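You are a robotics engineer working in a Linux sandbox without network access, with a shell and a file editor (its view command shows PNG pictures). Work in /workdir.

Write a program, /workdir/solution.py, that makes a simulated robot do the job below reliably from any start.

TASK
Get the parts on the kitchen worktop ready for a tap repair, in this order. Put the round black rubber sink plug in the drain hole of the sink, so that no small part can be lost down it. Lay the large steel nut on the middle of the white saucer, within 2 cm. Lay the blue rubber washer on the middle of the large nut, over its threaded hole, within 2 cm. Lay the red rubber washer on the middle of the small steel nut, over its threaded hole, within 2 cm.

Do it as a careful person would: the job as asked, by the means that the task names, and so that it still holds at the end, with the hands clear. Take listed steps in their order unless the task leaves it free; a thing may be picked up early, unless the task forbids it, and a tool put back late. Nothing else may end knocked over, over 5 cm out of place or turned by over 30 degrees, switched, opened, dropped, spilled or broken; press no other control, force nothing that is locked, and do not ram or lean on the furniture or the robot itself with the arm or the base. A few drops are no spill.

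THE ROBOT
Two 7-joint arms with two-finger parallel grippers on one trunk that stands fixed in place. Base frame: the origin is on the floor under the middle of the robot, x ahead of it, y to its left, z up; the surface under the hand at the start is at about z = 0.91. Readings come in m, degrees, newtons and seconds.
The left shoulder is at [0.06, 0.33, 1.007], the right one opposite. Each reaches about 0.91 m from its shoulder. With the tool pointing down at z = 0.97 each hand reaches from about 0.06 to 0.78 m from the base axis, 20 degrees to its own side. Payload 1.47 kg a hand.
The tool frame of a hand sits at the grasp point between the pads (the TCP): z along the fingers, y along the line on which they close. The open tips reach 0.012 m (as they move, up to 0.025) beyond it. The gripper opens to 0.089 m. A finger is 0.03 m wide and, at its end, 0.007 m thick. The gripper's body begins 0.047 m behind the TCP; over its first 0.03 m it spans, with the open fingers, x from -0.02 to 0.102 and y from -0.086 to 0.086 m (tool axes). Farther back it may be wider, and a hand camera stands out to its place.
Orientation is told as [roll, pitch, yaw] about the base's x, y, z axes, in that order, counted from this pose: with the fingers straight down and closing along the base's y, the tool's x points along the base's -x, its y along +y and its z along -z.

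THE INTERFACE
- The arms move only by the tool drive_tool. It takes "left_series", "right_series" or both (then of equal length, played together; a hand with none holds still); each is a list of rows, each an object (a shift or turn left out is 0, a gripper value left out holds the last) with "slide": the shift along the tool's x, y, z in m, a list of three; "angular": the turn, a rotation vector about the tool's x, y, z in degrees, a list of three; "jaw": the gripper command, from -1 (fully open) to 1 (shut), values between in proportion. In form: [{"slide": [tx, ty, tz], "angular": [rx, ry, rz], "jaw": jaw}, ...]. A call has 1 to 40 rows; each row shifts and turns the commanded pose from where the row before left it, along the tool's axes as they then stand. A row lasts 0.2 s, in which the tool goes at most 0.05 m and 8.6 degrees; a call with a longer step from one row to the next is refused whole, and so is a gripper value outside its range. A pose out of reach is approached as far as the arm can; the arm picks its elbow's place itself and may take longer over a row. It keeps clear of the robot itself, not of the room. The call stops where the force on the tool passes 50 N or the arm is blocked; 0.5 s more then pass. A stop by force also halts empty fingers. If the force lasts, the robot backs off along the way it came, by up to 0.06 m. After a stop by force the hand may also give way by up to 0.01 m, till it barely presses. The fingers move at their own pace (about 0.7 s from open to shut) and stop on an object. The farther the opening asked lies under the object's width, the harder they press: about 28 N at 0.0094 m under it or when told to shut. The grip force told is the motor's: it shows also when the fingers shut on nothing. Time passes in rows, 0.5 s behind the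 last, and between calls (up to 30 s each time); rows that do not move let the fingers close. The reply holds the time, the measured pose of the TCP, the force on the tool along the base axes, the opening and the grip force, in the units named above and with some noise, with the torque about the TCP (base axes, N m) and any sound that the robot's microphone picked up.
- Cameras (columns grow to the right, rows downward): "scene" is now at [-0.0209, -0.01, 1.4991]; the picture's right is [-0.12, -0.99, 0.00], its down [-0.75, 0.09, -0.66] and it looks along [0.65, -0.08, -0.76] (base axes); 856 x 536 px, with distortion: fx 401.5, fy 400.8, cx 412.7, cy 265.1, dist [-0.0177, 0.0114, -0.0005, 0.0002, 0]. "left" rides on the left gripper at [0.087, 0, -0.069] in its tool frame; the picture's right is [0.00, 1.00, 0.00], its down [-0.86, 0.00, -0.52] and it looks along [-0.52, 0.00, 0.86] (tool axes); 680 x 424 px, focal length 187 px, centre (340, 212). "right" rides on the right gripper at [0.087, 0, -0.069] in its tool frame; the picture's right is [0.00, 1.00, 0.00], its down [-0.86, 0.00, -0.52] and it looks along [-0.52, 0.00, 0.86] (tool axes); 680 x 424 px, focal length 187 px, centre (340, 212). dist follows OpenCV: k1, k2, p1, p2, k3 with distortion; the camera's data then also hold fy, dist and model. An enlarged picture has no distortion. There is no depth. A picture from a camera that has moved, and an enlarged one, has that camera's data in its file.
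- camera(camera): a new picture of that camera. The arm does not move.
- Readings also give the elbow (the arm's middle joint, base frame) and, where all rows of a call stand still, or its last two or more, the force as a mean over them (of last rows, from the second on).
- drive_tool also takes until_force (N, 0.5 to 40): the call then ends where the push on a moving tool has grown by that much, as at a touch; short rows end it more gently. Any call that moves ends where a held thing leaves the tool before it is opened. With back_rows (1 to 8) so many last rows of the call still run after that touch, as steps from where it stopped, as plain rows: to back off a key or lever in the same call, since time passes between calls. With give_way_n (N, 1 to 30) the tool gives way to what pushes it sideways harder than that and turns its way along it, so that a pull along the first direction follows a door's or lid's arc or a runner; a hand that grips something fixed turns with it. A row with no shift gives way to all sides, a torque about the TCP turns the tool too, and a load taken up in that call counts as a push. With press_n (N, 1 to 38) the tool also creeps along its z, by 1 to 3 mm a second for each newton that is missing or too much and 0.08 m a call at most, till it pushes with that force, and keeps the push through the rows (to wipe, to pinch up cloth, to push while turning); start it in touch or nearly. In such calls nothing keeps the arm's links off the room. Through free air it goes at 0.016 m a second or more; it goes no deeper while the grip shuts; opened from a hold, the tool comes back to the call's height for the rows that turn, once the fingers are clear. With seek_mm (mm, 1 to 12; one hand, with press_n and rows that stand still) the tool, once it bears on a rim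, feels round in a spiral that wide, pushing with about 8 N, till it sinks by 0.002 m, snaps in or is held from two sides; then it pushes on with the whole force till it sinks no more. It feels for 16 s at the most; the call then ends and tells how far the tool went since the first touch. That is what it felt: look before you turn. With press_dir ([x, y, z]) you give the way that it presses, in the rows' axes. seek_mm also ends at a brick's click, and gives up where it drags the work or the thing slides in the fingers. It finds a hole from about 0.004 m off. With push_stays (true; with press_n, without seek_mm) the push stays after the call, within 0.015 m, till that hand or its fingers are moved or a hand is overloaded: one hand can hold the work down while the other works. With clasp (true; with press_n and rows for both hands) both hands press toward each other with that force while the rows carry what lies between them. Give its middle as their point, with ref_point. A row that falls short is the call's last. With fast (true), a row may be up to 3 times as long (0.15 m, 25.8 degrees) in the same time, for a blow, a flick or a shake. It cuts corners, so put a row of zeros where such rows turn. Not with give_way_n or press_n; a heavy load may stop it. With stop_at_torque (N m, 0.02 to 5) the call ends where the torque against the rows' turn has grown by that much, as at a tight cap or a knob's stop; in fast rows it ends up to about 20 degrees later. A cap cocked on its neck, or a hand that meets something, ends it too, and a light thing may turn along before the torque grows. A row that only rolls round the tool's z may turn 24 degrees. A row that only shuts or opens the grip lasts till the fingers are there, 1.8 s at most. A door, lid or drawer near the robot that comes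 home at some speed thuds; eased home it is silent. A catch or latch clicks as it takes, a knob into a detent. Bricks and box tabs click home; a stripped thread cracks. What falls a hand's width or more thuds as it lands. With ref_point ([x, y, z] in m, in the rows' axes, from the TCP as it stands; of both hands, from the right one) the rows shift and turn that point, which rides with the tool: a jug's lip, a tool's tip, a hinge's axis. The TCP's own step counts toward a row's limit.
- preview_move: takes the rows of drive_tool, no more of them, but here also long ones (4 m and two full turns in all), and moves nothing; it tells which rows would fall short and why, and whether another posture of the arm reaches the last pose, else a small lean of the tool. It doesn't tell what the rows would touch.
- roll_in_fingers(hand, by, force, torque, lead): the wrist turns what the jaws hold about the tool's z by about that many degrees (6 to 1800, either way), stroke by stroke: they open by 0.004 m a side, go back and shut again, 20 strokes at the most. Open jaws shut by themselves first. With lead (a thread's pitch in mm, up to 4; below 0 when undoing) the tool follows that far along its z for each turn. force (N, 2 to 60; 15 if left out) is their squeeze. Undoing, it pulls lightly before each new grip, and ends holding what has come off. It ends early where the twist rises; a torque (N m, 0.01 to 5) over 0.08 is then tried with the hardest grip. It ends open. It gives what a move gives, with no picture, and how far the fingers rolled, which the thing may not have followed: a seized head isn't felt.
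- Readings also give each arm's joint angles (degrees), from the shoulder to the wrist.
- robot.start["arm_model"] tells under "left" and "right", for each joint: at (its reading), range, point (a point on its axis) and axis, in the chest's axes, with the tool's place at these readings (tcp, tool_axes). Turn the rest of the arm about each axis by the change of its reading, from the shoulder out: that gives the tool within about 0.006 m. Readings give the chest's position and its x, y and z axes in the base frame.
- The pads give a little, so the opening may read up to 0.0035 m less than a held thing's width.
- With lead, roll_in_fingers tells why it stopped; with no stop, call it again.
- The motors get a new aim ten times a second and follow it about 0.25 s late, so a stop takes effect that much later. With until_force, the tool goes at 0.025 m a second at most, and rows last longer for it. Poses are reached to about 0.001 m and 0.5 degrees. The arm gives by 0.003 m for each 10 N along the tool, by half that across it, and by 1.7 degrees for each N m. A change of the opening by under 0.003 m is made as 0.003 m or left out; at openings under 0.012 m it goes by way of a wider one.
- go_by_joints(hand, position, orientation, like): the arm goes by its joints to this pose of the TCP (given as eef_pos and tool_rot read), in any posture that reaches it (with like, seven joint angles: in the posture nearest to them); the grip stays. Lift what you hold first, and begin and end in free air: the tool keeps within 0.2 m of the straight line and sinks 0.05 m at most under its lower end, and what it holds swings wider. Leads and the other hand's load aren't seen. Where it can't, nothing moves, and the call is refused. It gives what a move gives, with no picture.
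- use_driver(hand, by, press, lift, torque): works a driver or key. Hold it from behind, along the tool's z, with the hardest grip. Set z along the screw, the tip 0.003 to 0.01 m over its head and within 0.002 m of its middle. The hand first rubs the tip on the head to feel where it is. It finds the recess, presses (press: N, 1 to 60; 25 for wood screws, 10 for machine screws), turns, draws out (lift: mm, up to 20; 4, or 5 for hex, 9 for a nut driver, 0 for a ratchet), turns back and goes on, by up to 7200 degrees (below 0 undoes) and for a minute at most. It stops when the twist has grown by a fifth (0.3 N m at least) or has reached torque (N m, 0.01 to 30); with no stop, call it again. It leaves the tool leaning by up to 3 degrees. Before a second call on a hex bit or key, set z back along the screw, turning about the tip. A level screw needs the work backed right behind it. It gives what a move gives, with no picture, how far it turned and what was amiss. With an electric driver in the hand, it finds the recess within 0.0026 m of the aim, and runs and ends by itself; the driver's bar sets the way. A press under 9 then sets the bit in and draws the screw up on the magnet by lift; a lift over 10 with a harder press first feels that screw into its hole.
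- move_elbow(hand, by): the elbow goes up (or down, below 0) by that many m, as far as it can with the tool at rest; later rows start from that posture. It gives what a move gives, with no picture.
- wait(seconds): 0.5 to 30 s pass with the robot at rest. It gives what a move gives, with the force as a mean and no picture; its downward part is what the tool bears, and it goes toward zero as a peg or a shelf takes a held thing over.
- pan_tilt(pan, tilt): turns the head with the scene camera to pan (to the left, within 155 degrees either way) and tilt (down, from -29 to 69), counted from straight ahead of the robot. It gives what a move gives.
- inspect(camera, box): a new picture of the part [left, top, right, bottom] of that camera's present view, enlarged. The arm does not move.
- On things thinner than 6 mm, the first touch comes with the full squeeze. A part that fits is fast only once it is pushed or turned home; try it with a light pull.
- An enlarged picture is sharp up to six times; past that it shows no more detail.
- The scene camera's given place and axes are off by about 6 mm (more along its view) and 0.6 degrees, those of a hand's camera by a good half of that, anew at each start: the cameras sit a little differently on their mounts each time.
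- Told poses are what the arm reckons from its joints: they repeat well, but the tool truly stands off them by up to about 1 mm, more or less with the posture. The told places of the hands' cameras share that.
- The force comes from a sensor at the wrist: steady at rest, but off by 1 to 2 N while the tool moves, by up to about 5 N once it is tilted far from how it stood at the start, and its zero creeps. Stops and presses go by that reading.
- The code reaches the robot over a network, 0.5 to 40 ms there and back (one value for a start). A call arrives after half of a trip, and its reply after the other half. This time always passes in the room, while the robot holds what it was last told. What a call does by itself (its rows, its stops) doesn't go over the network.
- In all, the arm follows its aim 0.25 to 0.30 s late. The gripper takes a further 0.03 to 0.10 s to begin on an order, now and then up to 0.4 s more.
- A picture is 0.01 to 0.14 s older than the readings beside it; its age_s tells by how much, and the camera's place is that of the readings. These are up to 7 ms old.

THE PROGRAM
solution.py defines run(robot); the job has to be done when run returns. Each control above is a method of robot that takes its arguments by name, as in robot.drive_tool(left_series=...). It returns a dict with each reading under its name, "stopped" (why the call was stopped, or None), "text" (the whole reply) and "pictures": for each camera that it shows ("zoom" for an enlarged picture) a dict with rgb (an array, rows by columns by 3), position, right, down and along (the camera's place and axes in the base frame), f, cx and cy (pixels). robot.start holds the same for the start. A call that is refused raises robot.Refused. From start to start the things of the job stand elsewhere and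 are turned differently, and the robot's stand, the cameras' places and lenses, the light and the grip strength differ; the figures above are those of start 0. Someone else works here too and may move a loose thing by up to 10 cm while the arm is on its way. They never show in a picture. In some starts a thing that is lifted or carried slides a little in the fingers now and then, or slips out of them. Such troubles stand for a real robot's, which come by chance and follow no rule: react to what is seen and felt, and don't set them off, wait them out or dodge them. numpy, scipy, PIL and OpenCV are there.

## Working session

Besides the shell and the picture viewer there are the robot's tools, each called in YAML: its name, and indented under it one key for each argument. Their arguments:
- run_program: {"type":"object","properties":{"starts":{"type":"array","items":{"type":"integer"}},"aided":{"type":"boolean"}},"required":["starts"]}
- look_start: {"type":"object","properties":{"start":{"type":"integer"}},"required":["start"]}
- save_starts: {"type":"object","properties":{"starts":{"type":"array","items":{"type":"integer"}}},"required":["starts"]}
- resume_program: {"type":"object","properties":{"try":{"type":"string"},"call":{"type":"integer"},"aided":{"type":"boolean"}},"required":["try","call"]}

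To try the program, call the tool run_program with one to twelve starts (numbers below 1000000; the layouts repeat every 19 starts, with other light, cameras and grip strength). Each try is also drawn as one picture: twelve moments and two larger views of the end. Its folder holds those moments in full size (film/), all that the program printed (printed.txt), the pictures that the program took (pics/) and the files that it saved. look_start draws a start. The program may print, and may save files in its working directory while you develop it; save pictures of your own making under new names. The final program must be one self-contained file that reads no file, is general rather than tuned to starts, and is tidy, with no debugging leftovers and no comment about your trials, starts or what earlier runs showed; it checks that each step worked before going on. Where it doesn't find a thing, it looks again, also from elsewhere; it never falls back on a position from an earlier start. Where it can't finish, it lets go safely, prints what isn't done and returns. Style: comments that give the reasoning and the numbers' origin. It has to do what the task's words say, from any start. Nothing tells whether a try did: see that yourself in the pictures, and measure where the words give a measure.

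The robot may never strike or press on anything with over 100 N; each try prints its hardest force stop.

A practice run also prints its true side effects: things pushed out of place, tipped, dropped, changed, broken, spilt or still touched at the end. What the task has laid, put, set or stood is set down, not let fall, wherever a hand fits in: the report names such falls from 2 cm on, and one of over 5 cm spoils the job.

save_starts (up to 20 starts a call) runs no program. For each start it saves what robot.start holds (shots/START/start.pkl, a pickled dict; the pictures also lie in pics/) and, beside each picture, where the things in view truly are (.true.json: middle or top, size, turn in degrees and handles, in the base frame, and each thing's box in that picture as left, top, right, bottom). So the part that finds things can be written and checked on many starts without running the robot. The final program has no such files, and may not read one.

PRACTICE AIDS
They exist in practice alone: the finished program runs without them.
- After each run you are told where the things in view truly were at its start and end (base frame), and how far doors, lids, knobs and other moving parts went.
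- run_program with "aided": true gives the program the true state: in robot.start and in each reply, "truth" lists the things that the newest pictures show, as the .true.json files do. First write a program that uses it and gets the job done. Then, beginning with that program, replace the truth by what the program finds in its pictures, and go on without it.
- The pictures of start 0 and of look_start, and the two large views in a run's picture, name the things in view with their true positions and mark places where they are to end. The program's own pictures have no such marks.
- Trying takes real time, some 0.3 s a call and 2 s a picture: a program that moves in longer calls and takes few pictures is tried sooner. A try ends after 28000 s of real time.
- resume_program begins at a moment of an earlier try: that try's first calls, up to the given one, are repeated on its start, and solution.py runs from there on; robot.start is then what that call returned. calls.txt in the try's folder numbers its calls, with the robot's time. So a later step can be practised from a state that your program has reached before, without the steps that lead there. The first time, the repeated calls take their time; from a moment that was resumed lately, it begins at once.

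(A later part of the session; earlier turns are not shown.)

```bash
cd /workdir; cat src/60_job.py
```

```text
# --------------------------------------------------------------------------------------------------
# The job
# --------------------------------------------------------------------------------------------------

SINK_RANGE = np.array([0.55, 0.3]), 0.9         # middle and reach of where a sink could be worked at
PATCHES = (                                     # of the counter, from the drain; the likeliest first
    (-0.13, -0.65), (-0.13, -0.92), (0.07, -0.37), (0.2, -0.25), (0.14, -0.68),
    (0.2, -0.44), (-0.15, -0.35), (0.0, 0.0), (-0.13, -1.15),
)
PATCH_REACH = 0.17
FREE_SPOTS = [(x, y) for x in (-0.14, -0.06) for y in (-0.26, -0.34, -0.42, -0.58, -0.66, -0.74, -0.82)]
ATTEMPTS = 8                                    # for one step
PLUG_PUSH = 12                                  # N, with which the plug is pressed on to the drain

Hold = namedtuple("Hold", "hand kind tilt foot")    # the foot is in the tool's axes


class Job:
    def __init__(self, robot):
        self.robot = robot
        self.readings = dict(robot.start)
        self.scene = robot.start["pictures"]["scene"]       # the head's present view
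        self.kitchen = None
        self.hands = []
        self.known = {}         # kind: its latest sighting
        self.lost = {}          # kind: where it was last
        self.mistaken = []      # (kind, foot) that a close look did not bear out
        self.missed = []        # (foot, heading) of grasps that failed
        self.done = []          # the steps
        self.held = None        # a Hold while something is in the fingers

    # Taking pictures ------------------------------------------------------------------------------

    def enlarge(self, camera, view, point, reach):
        """An enlarged picture of what lies within reach of the point in the camera's present view."""
        rows, columns = view["rgb"].shape[:2]
        u, v = project(view, point + reach * np.array([(1, 0, 0), (-1, 0, 0), (0, 1, 0), (0, -1, 0)]))
        share = np.clip(max(np.ptp(u) / columns, np.ptp(v) / rows), 1 / 6, 1)
        left = np.clip((u.min() + u.max() - share * columns) / 2, 0, (1 - share) * columns)
        top = np.clip((v.min() + v.max() - share * rows) / 2, 0, (1 - share) * rows)
        box = [int(edge) for edge in (left, top, left + share * columns, top + share * rows)]
        return self.robot.inspect(camera=camera, box=box)["pictures"]["zoom"]

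    def hand_view(self, hand, point, reach):
        x, y, z = hand.axes.T
        cos, sin = np.cos(CAMERA_SQUINT), np.sin(CAMERA_SQUINT)
        view = {**self.robot.start["pictures"][hand.name], "position": hand.eye,
                "right": y, "down": -cos * x - sin * z, "along": cos * z - sin * x}
        picture = self.enlarge(hand.name, view, point, reach)
        return {**picture, "position": picture["position"] + hand.axes @ hand.camera_error}

    def calibrate(self, hand):
        """Place a hand's camera by its empty fingers, unless they have been seen against a bright ground."""
        if hand.camera_fit < 0.6:
            picture = self.hand_view(hand, hand.position + 0.015 * hand.axes[:, 2], 0.035)
            error, fit = camera_error(picture, hand.position, hand.axes, hand.opening)
            if fit > hand.camera_fit:
                hand.camera_error, hand.camera_fit = hand.camera_error + error, fit

    def turn_head(self, point):
        x, y, z = point - self.robot.start["pictures"]["scene"]["position"]
        self.robot.pan_tilt(pan=float(np.arctan2(y, x) / DEG),
                            tilt=float(min(np.arctan2(-z, np.hypot(x, y)) / DEG, 69)))
        self.scene = self.robot.camera(camera="scene")["pictures"]["scene"]
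        return self.scene

    def head_view(self, point, reach):
        """An enlarged picture from the head, which turns only if the point is far off its axis."""
        offset = point - self.scene["position"]
        if offset @ self.scene["along"] < np.cos(20 * DEG) * np.linalg.norm(offset):
            self.turn_head(point)
        return self.enlarge("scene", self.scene, point, reach)

    def go_and_see(self, point, swing=0):
        """Take a hand to where its camera has the point in sight, swung round it from straight behind."""
        poses = np.array([[*point, heading * DEG, tilt * DEG, 0] for heading in range(0, 360, 20)
                          for tilt in (0, 20, 40, 55)] * 2)
        axes = tool_axes(poses)
        # The line of sight passes 20 degrees above the fingers, through the free half of the picture.
        sight = axes @ (-np.sin(10 * DEG), 0, np.cos(10 * DEG))
        eyes = point - np.repeat((0.3, 0.22), len(poses) // 2)[:, None] * sight
        poses[:, :3] = eyes - axes @ CAMERA_IN_TOOL
        merits = []
        for hand in self.hands:
            x, y, _ = point - hand.arm.shoulder
            liking = (0.05 * self.kitchen.share_in_sight(eyes, point) - 0.005 * poses[:, 4]
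                      + 0.008 * np.cos(poses[:, 3] - np.arctan2(y, x) - swing * DEG)
                      - 0.03 * np.hypot(x, y) - 0.012 * hand.parked)
            merits.append(merit(hand.planner(alone=True).rate(poses[:, None]), liking))
        hand, merits = max(zip(self.hands, merits), key=lambda pair: pair[1].max())
        hand.other.park()
        hand.travel(poses[:, None], merits)
        return hand

    def views(self, places, reach):
        """Pictures of these places: first those that need no arm to move, then from several sides."""
        for place in places:
            for hand in self.hands:
                if not hand.parked and np.linalg.norm(hand.position - place) < 0.2:
                    yield self.hand_view(hand, place, reach), place
            yield self.head_view(place, reach), place
        for swing in (0, 70, -70):
            for place in places:
                with suppress(Setback):
                    yield self.hand_view(self.go_and_see(place, swing), place, reach), place
            self.mistaken.clear()

    # Keeping track of the things ------------------------------------------------------------------

    def on_surface(self, xy):
        return np.array([*xy[:2], self.kitchen.surface(xy)])

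    def support(self, kind, xy):
        """Height at which a thing at xy rests: on the counter, or on the saucer or a nut there."""
        heights = [sighting.foot[2] + other.seat for other, sighting in self.known.items()
                   if kind.grasp and kind is not PLUG and other.seat and other is not kind
                   and np.linalg.norm(sighting.foot[:2] - xy[:2]) < 0.75 * other.radius]
        return max([self.kitchen.surface(xy), *heights])

    def sight(self, picture, kind, around, reach):
        """Look for a resting thing in a picture, and look again at the height it turns out to have."""
        sighting = spot(picture, kind, around, reach)
        if sighting is not None:
            height = self.support(kind, sighting.foot)
            if abs(height - around[2]) > 0.001:
                ray = sighting.foot - picture["position"]
                sighting = spot(picture, kind, sighting.foot + ray * (height - around[2]) / ray[2], 0.012)
        return sighting

    def scan(self, picture, around, reach, kinds):
        """Note those of these things that a picture shows, but no part of the robot that looks like one."""
        body = np.vstack([hand.balls() for hand in self.hands])
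        eye = np.array(picture["position"])
        for kind in kinds:
            sighting = self.sight(picture, kind, around, reach)
            if sighting is None or any(other is kind and np.linalg.norm(foot - sighting.foot) < 0.02
                                       for other, foot in self.mistaken):
                continue
            start = eye + 0.04 * (sighting.foot - eye) / np.linalg.norm(sighting.foot - eye)
            if (from_line(body[:, :3], start, sighting.foot) > body[:, 3]).all():
                self.known[kind] = sighting

    def lying_about(self):
        """The loose things that are neither held nor laid where they belong."""
        laid = [step.kind for step in self.done]
        return [kind for kind in LOOSE if kind not in laid and not (self.held and self.held.kind is kind)]

    def find(self, kind):
        """The thing's sighting; if there is none, it is searched for, first round where it was last."""
            places = [self.on_surface(self.kitchen.origin[:2] + patch) for patch in PATCHES]
            if kind in self.lost:
                last = self.on_surface(self.lost[kind])
                places = [last] + sorted(places, key=lambda place: np.linalg.norm(place - last))
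            elif kind is PLUG:
                places.sort(key=lambda place: place[2] != SHEET_Z)
            for picture, place in self.views(places, PATCH_REACH):
                self.scan(picture, place, PATCH_REACH, [k for k in self.lying_about() if k not in self.known])
                if kind in self.known:
                    break
            else:
                raise NotFound(f"the {kind.name} was not found")
        return self.known[kind]

    def forget(self, kind, place):
        """Note that a thing is somewhere round this place, which undoes the step that laid it."""
        self.known.pop(kind, None)
        self.lost[kind] = place
        self.done = [step for step in self.done if step.kind is not kind]

    def look_closely(self, hand, kind):
        """Renew the sightings of a thing under the hand and of its neighbours."""
        around = self.known[kind].foot
        picture = self.hand_view(hand, around, max(0.05, kind.radius + 0.02))
        sighting = (self.sight(picture, kind, around, 0.03)
                    or self.sight(self.hand_view(hand, around, 0.2), kind, around, 0.13))
        if sighting is None:
            self.mistaken.append((kind, around))
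            self.forget(kind, around)
            raise Setback(f"the {kind.name} is not where it was seen")
        self.known[kind] = sighting
        self.scan(picture, self.on_surface(around), 0.06, [k for k in self.lying_about() if k is not kind])

    def look_at_held(self):
        """See where the thing is in the fingers, as it may have slid; its size tells its distance."""
        hand, kind, _, foot = self.held
        around = hand.position + hand.axes @ foot
        picture = self.hand_view(hand, around, kind.radius + 0.015)
        sighting = spot(picture, kind, around, 0.018, leeway=0.11)
        if sighting is not None:
            seen = picture["position"] + (sighting.foot - picture["position"]) / sighting.size
            self.held = self.held._replace(foot=(seen - hand.position) @ hand.axes)

    # Picking up -----------------------------------------------------------------------------------

    def rate(self, planner, kind, foot, stances, held=None):
        """Room of approaches to a place, with the furniture and with the things that lie beside it."""
        options = approaches(kind, foot, stances, held)
        neighbours = [(other, sighting) for other, sighting in self.known.items() if other is not kind
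                      and sighting.foot[2] + other.height > foot[2] - 0.002
                      and np.linalg.norm(sighting.foot[:2] - foot[:2]) > 0.75 * other.radius]
        beside = finger_room(options[:, -1], kind.grasp.opening, neighbours)
        # Brushing past a loose thing is bad, but no reason to give up.
        return np.minimum(planner.rate(options), np.maximum(beside, LEAST_ROOM + 0.001 * np.exp(beside)))

    @staticmethod
    def ease(hand, foot, stances):
        """Liking for headings that keep the wrist unwound, and for few turns of it."""
        x, y, _ = foot - hand.arm.shoulder
        return 0.002 * np.cos(stances[:, 0] - np.arctan2(y, x)) + 0.001 * np.cos(stances[:, 0] - hand.pose[3])

    def grasps(self, hand, kind, seat):
        """Stances in which a hand might take a thing, and their merits."""
        grasp, thing = kind.grasp, self.known[kind]
        planner = hand.planner(grasp.opening, alone=True)
        at_seat = self.rate(planner, kind, seat, all_stances(HEADINGS, grasp.tilts))
        at_seat = at_seat.reshape(len(grasp.tilts), -1).max(1)

        def judge(stances):
            room = self.rate(planner, kind, thing.foot, stances)
            later = np.interp(stances[:, 1] / DEG, grasp.tilts, at_seat)
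            # A grasp that does not fit at the seat costs a stop on the way and a second grasp.
            cost = np.where(later >= 1.5 * LEAST_ROOM, 0.4 * (AMPLE_ROOM - later), 0.012)
            cost += np.abs(stances[:, 1:]) @ (0.004 if kind is PLUG else 0.08, 0.02, 0.003)
            hover, _, _, grip = approaches(kind, thing.foot, stances).swapaxes(0, 1)
            eyes = hover[:, :3] + tool_axes(hover) @ CAMERA_IN_TOOL
            cost += 0.03 * (1 - self.kitchen.share_in_sight(eyes, thing.foot)) + 0.004 * hand.parked
            # A fingertip that came down on the sink's sheet would pass over a washer beside it.
            if thing.foot[2] == WORKTOP_Z:
                on_sheet = inset(fingertips(grip, grasp.opening) - self.kitchen.origin, SHEET).max(1)
                cost += 2 * np.maximum(on_sheet + 0.008, 0)
            for foot, heading in self.missed:
                if np.linalg.norm(foot - thing.foot) < 0.01:
                    cost += 0.01 * np.cos(stances[:, 0] - heading) ** 8
            # The less room there is, the more it alone counts.
            return room, (self.ease(hand, thing.foot, stances) - cost) * np.maximum(room / AMPLE_ROOM, 0.2)

        stances = squared(kind, thing, all_stances(HEADINGS, grasp.tilts, grasp.rolls, grasp.shares))
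        stances = np.unique(stances.round(6), axis=0)
        room, liking = judge(stances)
        # In a tight place the room is in a narrow range, which is sought round the best stances so far.
        limits = [(grasp.tilts[end] * DEG, grasp.rolls[end] * DEG, share) for end, share in ((0, -0.6), (-1, 0.6))]
        for spread in (1, 0.6, 0.3) if kind is PLUG and room.max() > -0.03 else ():
            best = stances[np.argsort(room + liking)[-10:]].repeat(20, axis=0)
            more = RANDOM.normal(best, spread * np.array([0.15, 0.1, 0.1, 0.5]))
            more[:, 1:] = np.clip(more[:, 1:], *limits)
            stances = np.vstack([stances, more])
            room, liking = np.hstack([(room, liking), judge(more)])
        return stances, merit(room, liking, TIGHT_ROOM)

    def hover_over(self, kind, seat):
        """Bring open fingers over a thing, till two looks in a row agree; return the hand and its stance."""
        for _ in range(4):
            foot = self.find(kind).foot
            hand, stances, merits = max(((hand, *self.grasps(hand, kind, seat)) for hand in self.hands),
                                        key=lambda choice: choice[2].max())
            hand.other.park()
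            hand.set_opening(kind.grasp.opening)
            try:
                best = hand.travel(approaches(kind, foot, stances), merits)
            except NoWay:
                # Seen from afar, it may be 0.02 off, and so seem to lie in a tighter place than it does.
                hand.park()
                self.look_closely(self.go_and_see(foot), kind)
                continue
            stance = stances[[best]]
            least = min(LEAST_ROOM, self.rate(hand.planner(), kind, foot, stance)[0] - 0.001)
            self.calibrate(hand)
            for look in range(3):
                before = self.known[kind].foot
                self.look_closely(hand, kind)
                thing = self.known[kind]
                stance, shift = squared(kind, thing, stance), np.linalg.norm(thing.foot - before)
                if shift > 0.025 or self.rate(hand.planner(), kind, thing.foot, stance)[0] < least:
                    break
                if look and shift < 0.003:
                    return hand, stance
                hand.go(approaches(kind, thing.foot, stance)[0, 0])
        raise Setback(f"no hand could be lined up with the {kind.name}")

    def pick(self, kind, seat):
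        grasp = kind.grasp
        hand, stance = self.hover_over(kind, seat)
        foot = self.known[kind].foot
        hover, _, near, grip = approaches(kind, foot, stance)[0]
        # Beside a washer that lies on a nut there is nothing for the fingertips to touch.
        perched = not kind.sides and foot[2] > self.kitchen.surface(foot) + SMALL_NUT.seat - 0.001
        hand.go(near)
        touched = hand.feel_down(FEEL + grasp.gap + (0.002 if perched else grasp.ledge + 0.005))
        if (touched or perched) and abs(hand.position[2] + grasp.gap - grip[2]) < 0.0045:
            if grasp.gap:
                hand.go(shifted(hand.aim, grasp.gap * UP))
            hand.set_opening(grasp.width - grasp.squeeze)
            if hand.holding and abs(hand.opening - grasp.width) < 0.005:
                self.take_up(hand, kind, stance)
            else:
                hand.set_opening(grasp.opening)
        hand.go(near)
        hand.go(hover)
        if not self.held:
            self.missed.append((foot, stance[0, 0]))
            raise Setback(f"the fingers missed the {kind.name}")

    def take_up(self, hand, kind, stance):
        """Note that the hand holds the thing, which from now on counts as a part of it."""
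        self.held = Hold(hand, kind, stance[0, 1], foot_in_tool(kind, stance)[0])
        self.forget(kind, self.known[kind].foot)
        ring = np.insert(polygon(kind.radius - 0.009, 8), 2, 0.01, axis=1)
        centres = self.held.foot + ring @ tool_axes(np.array([0, 0, 0, 0, self.held.tilt, 0]))
        hand.load = np.insert(centres, 3, 0.008, axis=1)

    # Laying down ----------------------------------------------------------------------------------

    def carry_to(self, seat, aside):
        """Bring the held thing over a seat; return the stance, or None if this grasp does not fit there."""
        hand, kind, tilt, foot = self.held
        stances = all_stances(np.arange(0, 360, 6), [tilt / DEG])
        options = approaches(kind, seat, stances, foot)
        # Hovering a little short of the seat lets the camera see it past the held thing.
        options[:, 0, :2] -= aside * np.column_stack([np.cos(stances[:, 0]), np.sin(stances[:, 0])])
        planner = hand.planner(kind.grasp.opening, alone=True)
        room = np.minimum(self.rate(planner, kind, seat, stances, foot), planner.rate(options[:, :1]))
        try:
            return stances[[hand.travel(options, merit(room, self.ease(hand, seat, stances)))]]
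        except NoWay:
            return None

    def line_up(self, target):
        """Hover by the target, till two looks in a row agree; return the stance as carry_to does."""
        if target is DRAIN:                     # it cannot have moved since the survey
            return self.carry_to(self.seat(target), 0)
        aim = None
        for _ in range(6):
            seat = self.seat(target)
            arriving = aim is None or np.linalg.norm(seat - aim) > 0.012
            if arriving:
                aim, stance = seat, self.carry_to(seat, 0.022)
                if stance is None:
                    return None
            self.look_closely(self.held.hand, target)
            if not arriving and np.linalg.norm(self.seat(target) - seat) < 0.002:
                return stance
        raise Setback(f"the hand could not be lined up with the {target.name}")

    def lower(self, seat, stance, push=0):
        """Set the held thing down on a seat by touch, let go, and rise to where the camera sees it."""
        self.look_at_held()
        hand, kind, _, foot = self.held
        hover, halfway, near, down = approaches(kind, seat, stance, foot)[0]
        hand.go(halfway)
        hand.go(near)
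        touched = hand.feel_down(near[2] - down[2] + 0.005)
        if touched and hand.holding:
            if push:
                hand.feel_down(0.008, push)
            hand.set_opening(kind.grasp.opening)
            self.known[kind] = Sighting(seat, stance[0, 0] + 90 * DEG)
        if not hand.holding:
            self.let_go()
        hand.go(near)
        hand.go(hover)
            raise Setback(f"the {kind.name} did not come to rest where it was lowered")

    def let_go(self):
        hand, kind, _, _ = self.held
        self.held, hand.load = None, hand.load[:0]
        self.lost[kind] = hand.position

    def set_aside(self, toward):
        """Put the held thing on the free spot nearest to a point, where it is easy to take again."""
        spots = [self.on_surface(self.kitchen.origin[:2] + spot) for spot in FREE_SPOTS]
        for seat in sorted(spots, key=lambda spot: np.linalg.norm(spot - toward)):
            if all(np.linalg.norm(seat - s.foot) > k.radius + 0.05 for k, s in self.known.items()):
                stance = self.carry_to(seat, 0)
                if stance is not None:
                    return self.lower(seat, stance)
        raise Setback(f"there is no free spot for the {self.held.kind.name}")

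    def seat(self, target):
        return self.find(target).foot + target.seat * UP

    def off_middle(self, kind, target):
        return np.linalg.norm(self.known[kind].foot[:2] - self.known[target].foot[:2])

    def lay(self, step):
        """Try one step. It may end with the thing set aside for a better grasp."""
        kind, target, tolerance = step
        if not self.held:
            self.pick(kind, self.seat(target))
        hand, stance = self.held.hand, self.line_up(target)
        if stance is None:
            return self.set_aside(self.seat(target))
        if target is LARGE_NUT and SAUCER in self.known and self.off_middle(target, SAUCER) > 0.016:
            self.forget(target, self.known[target].foot)
            raise Setback("the large nut has left the middle of the saucer")
        self.lower(self.seat(target), stance, PLUG_PUSH if kind is PLUG else 0)
        self.look_closely(hand, kind)
        off = self.off_middle(kind, target)
        if off > tolerance:
            raise Setback(f"the {kind.name} lies {off:.3f} m off the middle of the {target.name}")
        self.done.append(step)
        print(f"The {kind.name} is on the {target.name}, {off:.3f} m from its middle.")

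    # The course of the work -----------------------------------------------------------------------

    def locate_sink(self):
        """The drain's place to about 0.015, from the first pictures or else from a look round."""
        pictures = list(self.robot.start["pictures"].values())
        for y in (0.9, 0.3, -0.3, 0.6):
            drain, fit = spot_sink(pictures, *SINK_RANGE)
            # A full view of the sink adds about 0.6; the worktop's long edges give up to 0.25 a picture.
            if fit > 0.3 * len(pictures):
                return drain
            pictures.append(self.turn_head(np.array([SINK_RANGE[0][0], y, SHEET_Z])))
        return spot_sink(pictures, *SINK_RANGE)[0]

    def survey(self):
        """Place the kitchen to about 0.002 by a close look at the drain, as the hands pass near the tap."""
        for hand in sorted(self.hands, key=lambda hand: hand.side * hand.position[1]):
            hand.park()
        guess = self.kitchen.origin + BASIN_Z * UP
        for swing in (0, -60, 60):
            hand = self.go_and_see(guess, swing)
            hand.set_opening(PLUG.grasp.opening)
            self.calibrate(hand)
            drain = spot(self.hand_view(hand, guess, 0.1), DRAIN, guess, 0.07)
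            if drain is not None:
                self.known[DRAIN], self.kitchen.origin[:2] = drain, drain.foot[:2]
                return
        raise NotFound("the drain was not found")

    def put_down(self, keep_for=None):
        """After a setback: note that the held thing fell, or set it down unless its way is clear."""
        if self.held and self.held.hand.holding and not (keep_for and keep_for.kind is self.held.kind
                                                         and keep_for.target in self.known):
            with reported():
                self.set_aside(self.held.hand.position)
        if self.held and not self.held.hand.holding:
            self.let_go()

    def next_step(self):
        return next((step for step in STEPS if step not in self.done), None)

    def work(self):
        self.kitchen = Kitchen(self.locate_sink())
        self.hands = left, right = [Hand(self.robot, self.readings, name, self.kitchen) for name in HANDS]
        left.other, right.other = right, left
        attempts = Counter()
        while (step := self.next_step()) and attempts[step] < ATTEMPTS:
            attempts[step] += 1
            try:
                if DRAIN not in self.known:
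                    self.survey()
                self.lay(step)
            except Setback as why:
                print(f"Setback: {why}.")
                # A search goes over the whole counter, so one more of them is enough.
                attempts[step] += 3 * isinstance(why, NotFound)
                self.put_down(keep_for=self.next_step())

    def finish(self):
        """Leave nothing in the fingers, take the hands clear, and tell what is left undone."""
        self.put_down()
        if self.held:
            hand = self.held.hand
            with reported():
                hand.feel_down(hand.position[2] - self.kitchen.surface(hand.position))
                hand.set_opening(self.held.kind.grasp.opening)
                hand.go(shifted(hand.aim, HOVER * UP))
        for hand in self.hands:
            with reported():
                hand.park()
        for step in STEPS:
            if step not in self.done:
                print(f"Not done: the {step.kind.name} is not on the {step.target.name}.")


def run(robot):
    job = Job(robot)
    job.work()
    job.finish()
```

```bash
cd /workdir; cat dev/t_drop.py; cat dev/calls.py; ls runs | tail; python3 dev/calls.py 016_start204 0 45
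```

```text
# experiment: let things fall on purpose, to practise the recovery
_lower = Job.lower
_DROPS = {PLUG: [(0.0, -0.1, 0.15), (-0.06, 0.02, 0.12), (0.012, 0.0, 0.02)], LARGE_NUT: [(-0.04, 0.0, 0.045)], BLUE_WASHER: [(-0.022, 0.0, 0.04), (0.0, 0.035, 0.04), (-0.045, -0.01, 0.04)], RED_WASHER: [(-0.012, 0.0, 0.04)]}
def _drop(self, seat, stance, push=0):
    hand, kind, _, foot = self.held
    if not _DROPS[kind]: return _lower(self, seat, stance, push)
    hand.go(shifted(approaches(kind, seat, stance, foot)[0, -1], _DROPS[kind].pop(0)))
    hand.set_opening(kind.grasp.opening)
    self.robot.wait(seconds=1)
    t = self.robot.T[_NAMES[kind.name]]
    print('DROP', len(self.robot.log), kind.name, np.round(np.array(t['centre']) - seat, 3), 'tilt', t['tilt'])
    raise Setback('dropped')
Job.lower = _drop
ATTEMPTS = 12
import pickle,sys,glob,numpy as np
np.set_printoptions(suppress=True,linewidth=200)
d=glob.glob(f'/workdir/runs/{sys.argv[1]}*')[0]
L=pickle.load(open(d+'/log.pkl','rb'))['log']
a,b=(int(sys.argv[2]),int(sys.argv[3])) if len(sys.argv)>2 else (0,len(L))
for i,(n,ar,r) in list(enumerate(L))[a:b+1]:
    h='left' if 'left_series' in ar or ar.get('hand')=='left' else 'right'
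    T=[(t['centre'],t['tilt']) for t in r.get('truth') or [] if len(sys.argv)>4 and sys.argv[4] in t['name'] and 'tilt' in t]
    if n in('drive_tool','move_elbow'):
        rows=ar.get(h+'_series',[])
        print(i,'%.0f'%r['t'],h[0],len(rows),('jaw' if rows and 'jaw' in rows[0] else ar.get('until_force','')),np.round(r[h+'_eef_pos'],4),np.round(r[h+'_tool_rot']),*(['q',np.round(r[h+'_joint angles']).astype(int)] if len(sys.argv)<5 else []),'w',r[h+'_width'],'G',r[h+'_grip_force'],'F',np.round(r[h+'_force'],1),(r['stopped'] or '').split(':')[-1][:45].split(';')[0],*T)
    else: print(i,n,ar.get('camera',''),*T)
014_start196
014_start197
014_start198
014_start199
015_start200
015_start201
015_start202
015_start203
016_start204
016_start205
0 start 
1 7 l 24  [0.236  0.3659 1.1127] [  0.   0. 151.] q [ -1 -57  -5 134  -4 102 -34] w 0.089 G 0.1 F [ 0.3 -0.3  0. ] 
2 8 l 5  [0.2201 0.4403 1.1002] [   0.    0. -180.] q [-14 -56 -10 136  -8 100 -21] w 0.089 G 0.0 F [-0.1 -0.1  0.1] 
3 10 l 0  [0.2204 0.44   1.1003] [  0.   0. 180.] q [-29 -55  -3 136  -2  99 -31] w 0.089 G 0.1 F [-0.5  0.1 -0.2] 
4 14 r 21  [ 0.2411 -0.4969  1.0494] [  0.   0. 151.] q [-21 -49 -14 141 -11  87   0] w 0.089 G 0.0 F [0.2 0.4 0.1] 
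5 16 r 4  [ 0.2202 -0.52    1.0203] [   0.   -0. -180.] q [-14 -53 -24 145 -19  85 -28] w 0.089 G 0.1 F [ 0.   0.  -0.3] 
6 17 r 0  [ 0.2203 -0.5199  1.0201] [   0.   -0. -180.] q [-32 -48 -12 146 -10  82 -39] w 0.089 G 0.1 F [ 0.   0.1 -0.1] 
7 20 l 12  [0.4685 0.3458 0.9145] [  0.   0. 180.] q [-24  -8  22 135   4  53  -6] w 0.089 G 0.1 F [ 0.3 -0.3  0.1] 
8 21 l 1 jaw [0.4686 0.3457 0.914 ] [  0.   0. 180.] q [-24  -8  22 135   4  53  -6] w 0.0275 G 0.0 F [ 0.1  0.4 -0.2] 
9 inspect left
10 inspect left
11 inspect scene
12 26 l 6  [0.379  0.2906 1.0237] [  2.  -0. 160.] q [-17 -32  18 135  12  77 -24] w 0.0275 G 0.0 F [-0.2  0.2 -0.3] 
13 29 l 13  [ 0.4304 -0.0491  1.0158] [  1.  -6. 146.] q [  6  21  47  88 -12  83  21] w 0.0275 G 0.0 F [-0.1 -0.3  0. ] 
14 30 l 4  [ 0.5094 -0.0922  0.9852] [  0.  -5. 150.] q [ 19  41  42  63 -24  89  25] w 0.0275 G 0.0 F [ 0.2 -0.2  0.4] 
15 inspect left
16 32 l 1 10 [ 0.5154 -0.097   0.9854] [  0.  -5. 150.] q [ 21  43  41  59 -25  91  25] w 0.0275 G 0.1 F [ 0.1 -0.2  0. ] 
17 inspect left
18 34 l 4 10 [ 0.5125 -0.0952  0.9501] [  0.  -5. 150.] q [ 18  42  41  67 -24  84  26] w 0.0275 G 0.0 F [0. 0. 0.] 
19 36 l 6 2.5 [ 0.5121 -0.0951  0.9454] [  0.  -5. 150.] q [ 18  42  41  68 -24  83  26] w 0.0275 G 0.0 F [-0.5  0.2  1. ]  the force on the tool changed by as much as 
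20 37 l 1 jaw [ 0.5119 -0.0955  0.9458] [  0.  -5. 150.] q [ 18  42  41  68 -24  83  26] w 0.0147 G 22.9 F [-0.2 -0.9  1.1] 
21 38 l 1 10 [ 0.5126 -0.0956  0.95  ] [  0.  -5. 150.] q [ 18  42  41  67 -24  84  26] w 0.0147 G 23.1 F [ 0.  -0.4 -1.1] 
22 40 l 4 10 [ 0.5151 -0.098   0.9859] [ -0.  -5. 150.] q [ 21  43  40  60 -24  90  25] w 0.0147 G 22.6 F [-0.1 -0.4 -0.1] 
23 42 l 6  [0.4148 0.0182 1.0018] [  4.  -2. 149.] q [ -8   1  48 110   4  71   8] w 0.0147 G 23.1 F [ 0.2  0.  -0.5] 
24 44 l 10  [0.4105 0.2708 0.9689] [  2.  14. 177.] q [-17 -36  24 150  20  51 -10] w 0.0147 G 22.6 F [-0.3 -0.4 -0.1] 
25 47 l 8  [0.5304 0.3454 0.841 ] [   0.   -5. -174.] q [-28  15  27 121  -8  51  10] w 0.0147 G 23.2 F [-0.3 -0.5  0. ] 
26 50 l 15 10 [0.5279 0.3062 0.8855] [   2.   -5. -173.] q [-26  10  29 119  -2  57  11] w 0.0147 G 22.9 F [-0.6  0.3 -0.3]  the force on the tool changed by as much as 
27 51 l 2  [0.5282 0.3191 0.8707] [   2.   -5. -173.] q [-26  12  28 120  -3  55  10] w 0.0147 G 22.9 F [ 0.1  0.  -0.2] 
28 53 l 4 10 [0.5301 0.3448 0.8407] [   0.   -5. -174.] q [-27  15  26 121  -8  50  10] w 0.0147 G 23.1 F [-0.2 -0.2 -0.4] 
29 58 l 11 10 [0.467  0.3651 0.9201] [   0.   -5. -174.] q [-30  -5  24 129   3  60  -1] w 0.0147 G 22.9 F [-0.4  0.3 -0.3] 
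30 59 l 1 jaw [0.4671 0.3651 0.9201] [   0.   -5. -174.] q [-30  -5  24 129   3  60  -1] w 0.0275 G 0.1 F [-0.1  0.3  0. ] 
31 wait 
32 inspect left
33 pan_tilt 
34 camera scene
35 inspect scene
36 inspect left
37 inspect scene
38 pan_tilt 
39 camera scene
40 inspect scene
41 pan_tilt 
42 camera scene
43 inspect scene
44 inspect scene
45 inspect scene
```

```bash
cd /workdir; cat runs/016_start205/printed.txt | head -50; python3 dev/calls.py 016_start205 60 175 sixteen | cut -c1-190
```

```text
Setback: the left hand was stopped on its way.
DROP 33 sink plug [-0.081  0.116  0.013] tilt 0
Setback: dropped.
DROP 47 sink plug [ 0.012 -0.     0.013] tilt 0
Setback: dropped.
The sink plug is on the drain, 0.001 m from its middle.
Setback: the fingers missed the large nut.
Setback: the large nut is not where it was seen.
DROP 108 large nut [-0.006 -0.029  0.01 ] tilt 15
Setback: dropped.
Setback: the large nut is not where it was seen.
Setback: the large nut is not where it was seen.
Setback: the large nut is not where it was seen.
Setback: the large nut is not where it was seen.
Setback: the fingers missed the large nut.
Setback: the large nut is not where it was seen.
Setback: the large nut is not where it was seen.
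Setback: the large nut is not where it was seen.
Setback: the large nut is not where it was seen.
Not done: the large nut is not on the saucer.
Not done: the blue washer is not on the large nut.
Not done: the red washer is not on the small nut.
cpu 143 wall 1035
60 124 l 2 10 [0.5717 0.3448 0.8149] [   0.    5. -180.] w 0.0148 G 22.9 F [ 0.2 -0.4  0. ]  ([0.604, -0.207, 0.916], 0)
61 126 l 7 2.5 [0.5723 0.3452 0.8002] [   0.    5. -180.] w 0.0148 G 23.5 F [ 0.3 -0.1  0.7]  the force on the tool changed by as much as  ([0.604, -0.207, 0.916], 0)
62 127 l 3 12 [0.5722 0.3452 0.8002] [   0.    5. -180.] w 0.0148 G 23.2 F [-0.9  0.   1.4]  the force on the tool changed by as much as  ([0.604, -0.207, 0.916], 0)
63 128 l 1 jaw [0.5722 0.3452 0.8001] [   0.    5. -180.] w 0.0276 G 0.0 F [0.  0.1 0.5]  ([0.604, -0.207, 0.916], 0)
64 129 l 2 10 [0.5722 0.3459 0.815 ] [   0.    5. -180.] w 0.0276 G 0.0 F [ 0.  -0.1  0.4]  ([0.604, -0.207, 0.916], 0)
65 131 l 3 10 [0.5687 0.3451 0.8409] [   0.    5. -180.] w 0.0276 G 0.0 F [ 0.5 -0.2 -0.1]  ([0.604, -0.207, 0.916], 0)
66 inspect left ([0.604, -0.207, 0.916], 0)
67 inspect scene ([0.604, -0.207, 0.916], 0)
68 135 l 7  [0.4495 0.3795 0.9677] [  -0.    5. -178.] w 0.0276 G 0.0 F [0.3 0.2 0.4]  ([0.604, -0.207, 0.916], 0)
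69 137 l 4  [0.3644 0.4    0.9927] [   0.    3. -178.] w 0.0276 G 0.0 F [ 0.4 -0.2  0.4]  ([0.604, -0.207, 0.916], 0)
70 139 l 6  [0.2199 0.4397 1.0188] [  -0.    0. -180.] w 0.0276 G 0.0 F [ 0.  -0.2  0. ]  ([0.604, -0.207, 0.916], 0)
71 140 l 0  [0.2199 0.4398 1.0198] [  -0.    0. -180.] w 0.0276 G 0.1 F [ 0.3 -0.2  0.1]  ([0.604, -0.207, 0.916], 0)
72 141 r 1 jaw [ 0.2201 -0.5205  1.0201] [  -0.    0. -180.] w 0.0412 G 0.0 F [-0.2  0.5  0. ]  ([0.604, -0.207, 0.916], 0)
73 145 r 19  [ 0.5978 -0.2025  0.9809] [  -0.    0. -143.] w 0.0412 G 0.0 F [-0.2  0.4  0.3]  ([0.604, -0.207, 0.916], 0)
74 inspect right ([0.604, -0.207, 0.916], 0)
75 inspect right ([0.604, -0.207, 0.916], 0)
76 147 r 1 10 [ 0.603  -0.2068  0.9809] [  -0.    0. -143.] w 0.0412 G 0.0 F [-0.2  0.3  0.1]  ([0.604, -0.207, 0.916], 0)
77 inspect right ([0.604, -0.207, 0.916], 0)
78 150 r 4 10 [ 0.6029 -0.2067  0.9441] [  -0.    0. -143.] w 0.0412 G 0.0 F [-0.2  0.4  0.3]  ([0.525, -0.239, 0.916], 0)
79 152 r 5 2.5 [ 0.6032 -0.2067  0.9339] [  -0.    0. -143.] w 0.0412 G 0.1 F [-0.4  0.2  0.7]  the force on the tool changed by as much as  ([0.525, -0.239, 0.916], 0)
80 152 r 1 10 [ 0.6031 -0.2068  0.9381] [  -0.    0. -143.] w 0.0412 G 0.1 F [-0.3  0.5 -0.1]  ([0.525, -0.239, 0.916], 0)
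81 153 r 1 jaw [ 0.6031 -0.2069  0.9381] [  -0.    0. -143.] w 0.0164 G 0.0 F [-0.1  0.4  0.1]  ([0.525, -0.239, 0.916], 0)
82 154 r 1 jaw [ 0.6031 -0.2069  0.9381] [  -0.    0. -143.] w 0.0412 G 0.1 F [-0.2  0.5  0.1]  ([0.525, -0.239, 0.916], 0)
83 155 r 1 10 [ 0.6028 -0.2056  0.9444] [   0.    0. -143.] w 0.0412 G 0.1 F [-0.1  0.4  0. ]  ([0.525, -0.239, 0.916], 0)
84 157 r 4 10 [ 0.603  -0.2062  0.9801] [   0.    0. -143.] w 0.0412 G 0.1 F [ 0.1  0.1 -0.3]  ([0.525, -0.239, 0.916], 0)
85 159 r 8  [ 0.6034 -0.2062  0.9799] [ -0.  -0. 157.] w 0.0412 G 0.0 F [-0.3  0.3  0.2]  ([0.525, -0.239, 0.916], 0)
86 inspect right ([0.525, -0.239, 0.916], 0)
87 inspect right ([0.525, -0.239, 0.916], 0)
88 inspect right ([0.525, -0.239, 0.916], 0)
89 inspect right ([0.525, -0.239, 0.916], 0)
90 inspect scene ([0.525, -0.239, 0.916], 0)
91 164 r 4  [ 0.5135 -0.2315  0.9812] [ -0.  10. 153.] w 0.0412 G 0.0 F [-0.1  0.5  0.3]  ([0.525, -0.239, 0.916], 0)
92 inspect right ([0.525, -0.239, 0.916], 0)
93 inspect right ([0.525, -0.239, 0.916], 0)
94 166 r 1 10 [ 0.5187 -0.2358  0.9818] [ -0.  10. 153.] w 0.0412 G 0.1 F [-0.2  0.4  0.2]  ([0.525, -0.239, 0.916], 0)
95 inspect right ([0.525, -0.239, 0.916], 0)
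96 169 r 4 10 [ 0.5243 -0.2388  0.9465] [  0.  10. 153.] w 0.0412 G 0.1 F [-0.1  0.2  0.2]  ([0.525, -0.239, 0.916], 0)
97 171 r 5 2.5 [ 0.5244 -0.2388  0.9365] [  0.  10. 153.] w 0.0412 G 0.0 F [ 0.1 -0.1  0.7]  the force on the tool changed by as much as  ([0.525, -0.239, 0.916], 0)
98 172 r 1 10 [ 0.5241 -0.2389  0.9407] [  0.  10. 153.] w 0.0412 G 0.0 F [0.3 0.5 0.1]  ([0.525, -0.239, 0.916], 0)
99 172 r 1 jaw [ 0.5243 -0.2388  0.9407] [  0.  10. 153.] w 0.0288 G 27.8 F [-0.1  0.3  0.8]  ([0.525, -0.239, 0.916], 0)
100 173 r 1 10 [ 0.5243 -0.2378  0.9457] [ -0.  10. 153.] w 0.0288 G 27.9 F [ 0.   0.2 -0.4]  ([0.525, -0.238, 0.921], 1)
101 175 r 4 10 [ 0.5195 -0.2358  0.982 ] [ -0.  10. 153.] w 0.0288 G 28.3 F [-0.1  0.4 -0.2]  ([0.52, -0.236, 0.958], 1)
102 177 r 6  [ 0.4031 -0.2364  0.9859] [  0.  10. 180.] w 0.0288 G 27.9 F [ 0.   0.5 -0.3]  ([0.404, -0.237, 0.962], 1)
103 inspect right ([0.404, -0.237, 0.962], 1)
104 inspect right ([0.404, -0.237, 0.962], 1)
105 179 r 1 10 [ 0.3971 -0.2408  0.9909] [  0.  10. 180.] w 0.0288 G 27.7 F [ 0.3  0.5 -0.4]  ([0.398, -0.241, 0.967], 1)
106 180 r 1 jaw [ 0.3971 -0.2408  0.991 ] [   0.   10. -180.] w 0.0404 G 0.0 F [-0.1  0.7  0.1]  ([0.431, -0.27, 0.924], 15)
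107 wait  ([0.431, -0.27, 0.924], 15)
108 inspect right ([0.431, -0.27, 0.924], 15)
109 inspect scene ([0.431, -0.27, 0.924], 15)
110 inspect right ([0.431, -0.27, 0.924], 15)
111 186 r 3  [ 0.4305 -0.2684  0.9849] [  -0.    0. -163.] w 0.0404 G 0.1 F [-0.3  0.5  0.3]  ([0.431, -0.27, 0.924], 15)
112 inspect right ([0.431, -0.27, 0.924], 15)
113 inspect right ([0.431, -0.27, 0.924], 15)
114 inspect right ([0.431, -0.27, 0.924], 15)
115 inspect right ([0.431, -0.27, 0.924], 15)
116 inspect scene ([0.431, -0.27, 0.924], 15)
117 inspect right ([0.431, -0.27, 0.924], 15)
118 inspect scene ([0.431, -0.27, 0.924], 15)
119 inspect scene ([0.431, -0.27, 0.924], 15)
120 inspect scene ([0.431, -0.27, 0.924], 15)
121 pan_tilt  ([0.431, -0.27, 0.924], 15)
122 camera scene ([0.431, -0.27, 0.924], 15)
123 inspect scene ([0.431, -0.27, 0.924], 15)
124 pan_tilt  ([0.431, -0.27, 0.924], 15)
125 camera scene ([0.431, -0.27, 0.924], 15)
126 inspect scene ([0.431, -0.27, 0.924], 15)
127 inspect scene ([0.431, -0.27, 0.924], 15)
128 inspect scene ([0.431, -0.27, 0.924], 15)
129 pan_tilt  ([0.431, -0.27, 0.924], 15)
130 camera scene ([0.431, -0.27, 0.924], 15)
131 inspect scene ([0.431, -0.27, 0.924], 15)
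132 pan_tilt  ([0.431, -0.27, 0.924], 15)
133 camera scene ([0.431, -0.27, 0.924], 15)
134 inspect scene ([0.431, -0.27, 0.924], 15)
135 205 r 6  [ 0.3955 -0.2679  1.1361] [  -0.   -0. -180.] w 0.0404 G 0.1 F [-0.5  0.1  0. ]  ([0.431, -0.27, 0.924], 15)
136 inspect right ([0.431, -0.27, 0.924], 15)
137 207 r 4  [ 0.3951 -0.3051  1.058 ] [  -0.   -0. -180.] w 0.0404 G 0.1 F [-0.2  0.4  0.2]  ([0.431, -0.27, 0.924], 15)
138 inspect right ([0.431, -0.27, 0.924], 15)
139 210 r 12  [ 0.397  -0.0266  1.1382] [   0.   -0. -140.] w 0.0404 G 0.1 F [-0.5  0.3  0.5]  ([0.431, -0.27, 0.924], 15)
140 inspect right ([0.431, -0.27, 0.924], 15)
141 213 r 5  [ 0.4404 -0.1156  1.0964] [   1.   12. -150.] w 0.0404 G 0.0 F [-0.1  0.4  0.2]  ([0.431, -0.27, 0.924], 15)
142 215 r 7  [ 0.5463 -0.2508  1.0486] [   1.   18. -170.] w 0.0404 G 0.0 F [0.  0.5 0.2]  ([0.431, -0.27, 0.924], 15)
143 216 r 5  [ 0.6182 -0.3349  1.0324] [  -0.   20. -180.] w 0.0404 G 0.1 F [0.2 0.4 0. ]  ([0.431, -0.27, 0.924], 15)
144 inspect right ([0.431, -0.27, 0.924], 15)
145 220 r 13  [ 0.4057 -0.543   1.058 ] [ -0.   0. 140.] w 0.0404 G 0.1 F [0.1 0.6 0.1]  ([0.431, -0.27, 0.924], 15)
146 inspect right ([0.431, -0.27, 0.924], 15)
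147 225 r 20  [ 0.5538 -0.0577  1.0333] [   0.   20. -160.] w 0.0404 G 0.0 F [-0.1  0.4  0. ]  ([0.431, -0.27, 0.924], 15)
148 inspect right ([0.431, -0.27, 0.924], 15)
149 227 r 6  [ 0.6834 -0.1284  1.0331] [  -0.   20. -160.] w 0.0404 G 0.1 F [-0.4  0.1  0. ]  ([0.431, -0.27, 0.924], 15)
150 inspect right ([0.431, -0.27, 0.924], 15)
151 230 r 7  [ 0.6874 -0.0532  1.0625] [   0.   40. -120.] w 0.0404 G 0.1 F [-0.3  0.1  0.2]  ([0.431, -0.27, 0.924], 15)
152 inspect right ([0.431, -0.27, 0.924], 15)
153 239 r 32  [ 0.4195 -0.7639  1.0592] [  0.   0. 120.] w 0.0404 G 0.1 F [-0.3  0.4  0.2]  ([0.431, -0.27, 0.924], 15)
154 inspect right ([0.431, -0.27, 0.924], 15)
155 248 r 40  [0.489  0.2727 0.9667] [   0.   20. -140.] w 0.0404 G 0.1 F [-0.3  0.5  0. ]  ([0.431, -0.27, 0.924], 15)
156 inspect right ([0.431, -0.27, 0.924], 15)
157 253 r 23  [ 0.4223 -0.3171  1.0589] [   0.    0. -100.] w 0.0404 G 0.1 F [-0.3  0.4  0.1]  ([0.431, -0.27, 0.924], 15)
158 inspect right ([0.431, -0.27, 0.924], 15)
159 256 r 9  [ 0.4319 -0.2695  0.9847] [   0.   -0. -160.] w 0.0404 G 0.1 F [0.2 0.4 0.1]  ([0.431, -0.27, 0.924], 15)
160 inspect right ([0.431, -0.27, 0.924], 15)
161 inspect right ([0.431, -0.27, 0.924], 15)
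162 inspect right ([0.431, -0.27, 0.924], 15)
163 259 r 3 10 [ 0.4309 -0.2682  0.985 ] [   0.   -0. -167.] w 0.0404 G 0.0 F [-0.4  0.2  0.2]  ([0.431, -0.27, 0.924], 15)
164 inspect right ([0.431, -0.27, 0.924], 15)
165 inspect right ([0.431, -0.27, 0.924], 15)
166 inspect right ([0.431, -0.27, 0.924], 15)
167 pan_tilt  ([0.431, -0.27, 0.924], 15)
168 camera scene ([0.431, -0.27, 0.924], 15)
169 inspect scene ([0.431, -0.27, 0.924], 15)
170 inspect right ([0.431, -0.27, 0.924], 15)
171 inspect scene ([0.431, -0.27, 0.924], 15)
172 pan_tilt  ([0.431, -0.27, 0.924], 15)
173 camera scene ([0.431, -0.27, 0.924], 15)
174 inspect scene ([0.431, -0.27, 0.924], 15)
175 pan_tilt  ([0.431, -0.27, 0.924], 15)
```

```bash
cd /workdir; cat dev/sight.py; cat dev/check.py; python3 dev/sight.py 016_start205 | head -70 | cut -c1-170
```

```text
"compare the logged sightings of aided runs with the truth"
import sys; sys.path.insert(0,'/workdir/dev')
from data import *
import collections
S=collections.defaultdict(list)
for p in pictures(sys.argv[1]):
    for _,n,around,reach,eye,s in p['queries']:
        k=KINDS[n]; t=foot(p,k,'T')
        if s is None:
            if t is not None and reach<=.03 : print('  miss',p['id'],n,reach,(t-around)*1000)
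            continue
        f,turn,size,fit=s
        if t is None: print('  ?',p['id'],n,f,round(fit,2)); continue
        if reach==.018: f=eye+(f-eye)/size
        e=(f-t)*1000; tag='held' if reach==.018 else 'head' if p['cam']=='scene' else 'close' if reach<=.06 else 'wide'
        if np.linalg.norm(e[:2])>(25 if tag=='head' else 6): print('  OFF',p['id'],n,tag,reach,e.round(),round(fit,2),round(size,3))
        else: S[n,tag].append([np.linalg.norm(e[:2]),e[2],fit,size,abs((turn/DEG-p['T'][NAMES[n]]['yaw']+30)%60-30)*bool(k.sides)])
for key in sorted(S):
    a=np.array(S[key]); print(key,len(a),'xy %.1f max %.1f | z %.1f..%.1f | fit %.2f min %.2f | size %.3f..%.3f | turn %.0f'%(a[:,0].mean(),a[:,0].max(),a[:,1].min(),a[:,1].max(),a[:,2].mean(),a[:,2].min(),a[:,3].min(),a[:,3].max(),a[:,4].max()))
# prints every sighting next to the truth (aided runs); the program itself does not use the truth
_NAMES={'sink plug':'sink plug','large nut':'m sixteen nut','small nut':'m ten nut','blue washer':'trap washer','red washer':'hose washer','saucer':'saucer','key tag':'key tag','drain':'sink outlet'}
_spot = spot
def spot(picture, kind, around, reach, leeway=0.04):
    s = _spot(picture, kind, around, reach, leeway)
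    QUERIES.append((picture['call'], kind.name, np.array(around), reach, np.array(picture['position']), s and (s.foot, s.turn, s.size, s.fit)))
    return s
  miss 016_205/074 sink plug 0.018 [ 0.8656  1.0581 -0.3249]
  miss 016_205/107 large nut 0.03 [-78.2986 -32.671    0.    ]
  miss 016_205/136 large nut 0.03 [ 0.5129 -1.8113 -1.5   ]
  miss 016_205/188 large nut 0.03 [ 0.2418 -1.5371 -1.5   ]
  miss 016_205/191 large nut 0.03 [ 1.0893 -2.1615 -1.5   ]
  miss 016_205/258 large nut 0.03 [ 0.3603 -2.1643 -1.5   ]
  miss 016_205/261 large nut 0.03 [ 1.1027 -1.7383 -1.5   ]
  miss 016_205/324 large nut 0.03 [ 0.1553 -2.1037 -1.5   ]
  miss 016_205/327 large nut 0.03 [ 1.246  -1.8521 -1.5   ]
  miss 016_205/393 large nut 0.03 [ 0.2344 -1.9097 -1.5   ]
  miss 016_205/396 large nut 0.03 [ 1.1712 -1.884  -1.5   ]
  miss 016_205/405 large nut 0.03 [ 1.3023 -2.2673 -1.5   ]
  miss 016_205/469 large nut 0.03 [ 0.2463 -2.2777 -1.5   ]
  miss 016_205/534 large nut 0.03 [ 0.5465 -2.481  -1.5   ]
  miss 016_205/599 large nut 0.03 [ 0.5027 -1.9491 -1.5   ]
('blue washer', 'head') 1 xy 6.0 max 6.0 | z 0.0..0.0 | fit 0.87 min 0.87 | size 1.026..1.026 | turn 0
('drain', 'wide') 1 xy 1.4 max 1.4 | z 0.0..0.0 | fit 0.79 min 0.79 | size 1.000..1.000 | turn 0
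('key tag', 'head') 1 xy 8.3 max 8.3 | z 0.0..0.0 | fit 0.78 min 0.78 | size 0.987..0.987 | turn 0
('large nut', 'close') 26 xy 1.9 max 2.6 | z 0.0..1.5 | fit 0.65 min 0.48 | size 0.974..1.039 | turn 3
('large nut', 'head') 2 xy 7.5 max 7.8 | z 0.0..0.0 | fit 0.87 min 0.86 | size 1.013..1.013 | turn 1
('large nut', 'wide') 27 xy 2.5 max 3.7 | z -3.0..1.5 | fit 0.58 min 0.46 | size 1.000..1.039 | turn 7
('red washer', 'head') 1 xy 5.5 max 5.5 | z 0.0..0.0 | fit 0.87 min 0.87 | size 1.013..1.013 | turn 0
('saucer', 'close') 2 xy 0.5 max 0.6 | z 0.0..0.0 | fit 0.60 min 0.59 | size 1.000..1.000 | turn 0
('saucer', 'head') 1 xy 7.1 max 7.1 | z 0.0..0.0 | fit 0.60 min 0.60 | size 1.026..1.026 | turn 0
('sink plug', 'close') 7 xy 0.8 max 1.5 | z 0.0..0.0 | fit 0.67 min 0.57 | size 0.987..1.000 | turn 0
('sink plug', 'head') 1 xy 8.5 max 8.5 | z 0.0..0.0 | fit 0.59 min 0.59 | size 1.000..1.000 | turn 0
('sink plug', 'wide') 2 xy 1.4 max 1.8 | z 0.0..0.0 | fit 0.70 min 0.52 | size 0.974..0.987 | turn 0
('small nut', 'head') 1 xy 7.8 max 7.8 | z 0.0..0.0 | fit 0.90 min 0.90 | size 1.000..1.000 | turn 1
```

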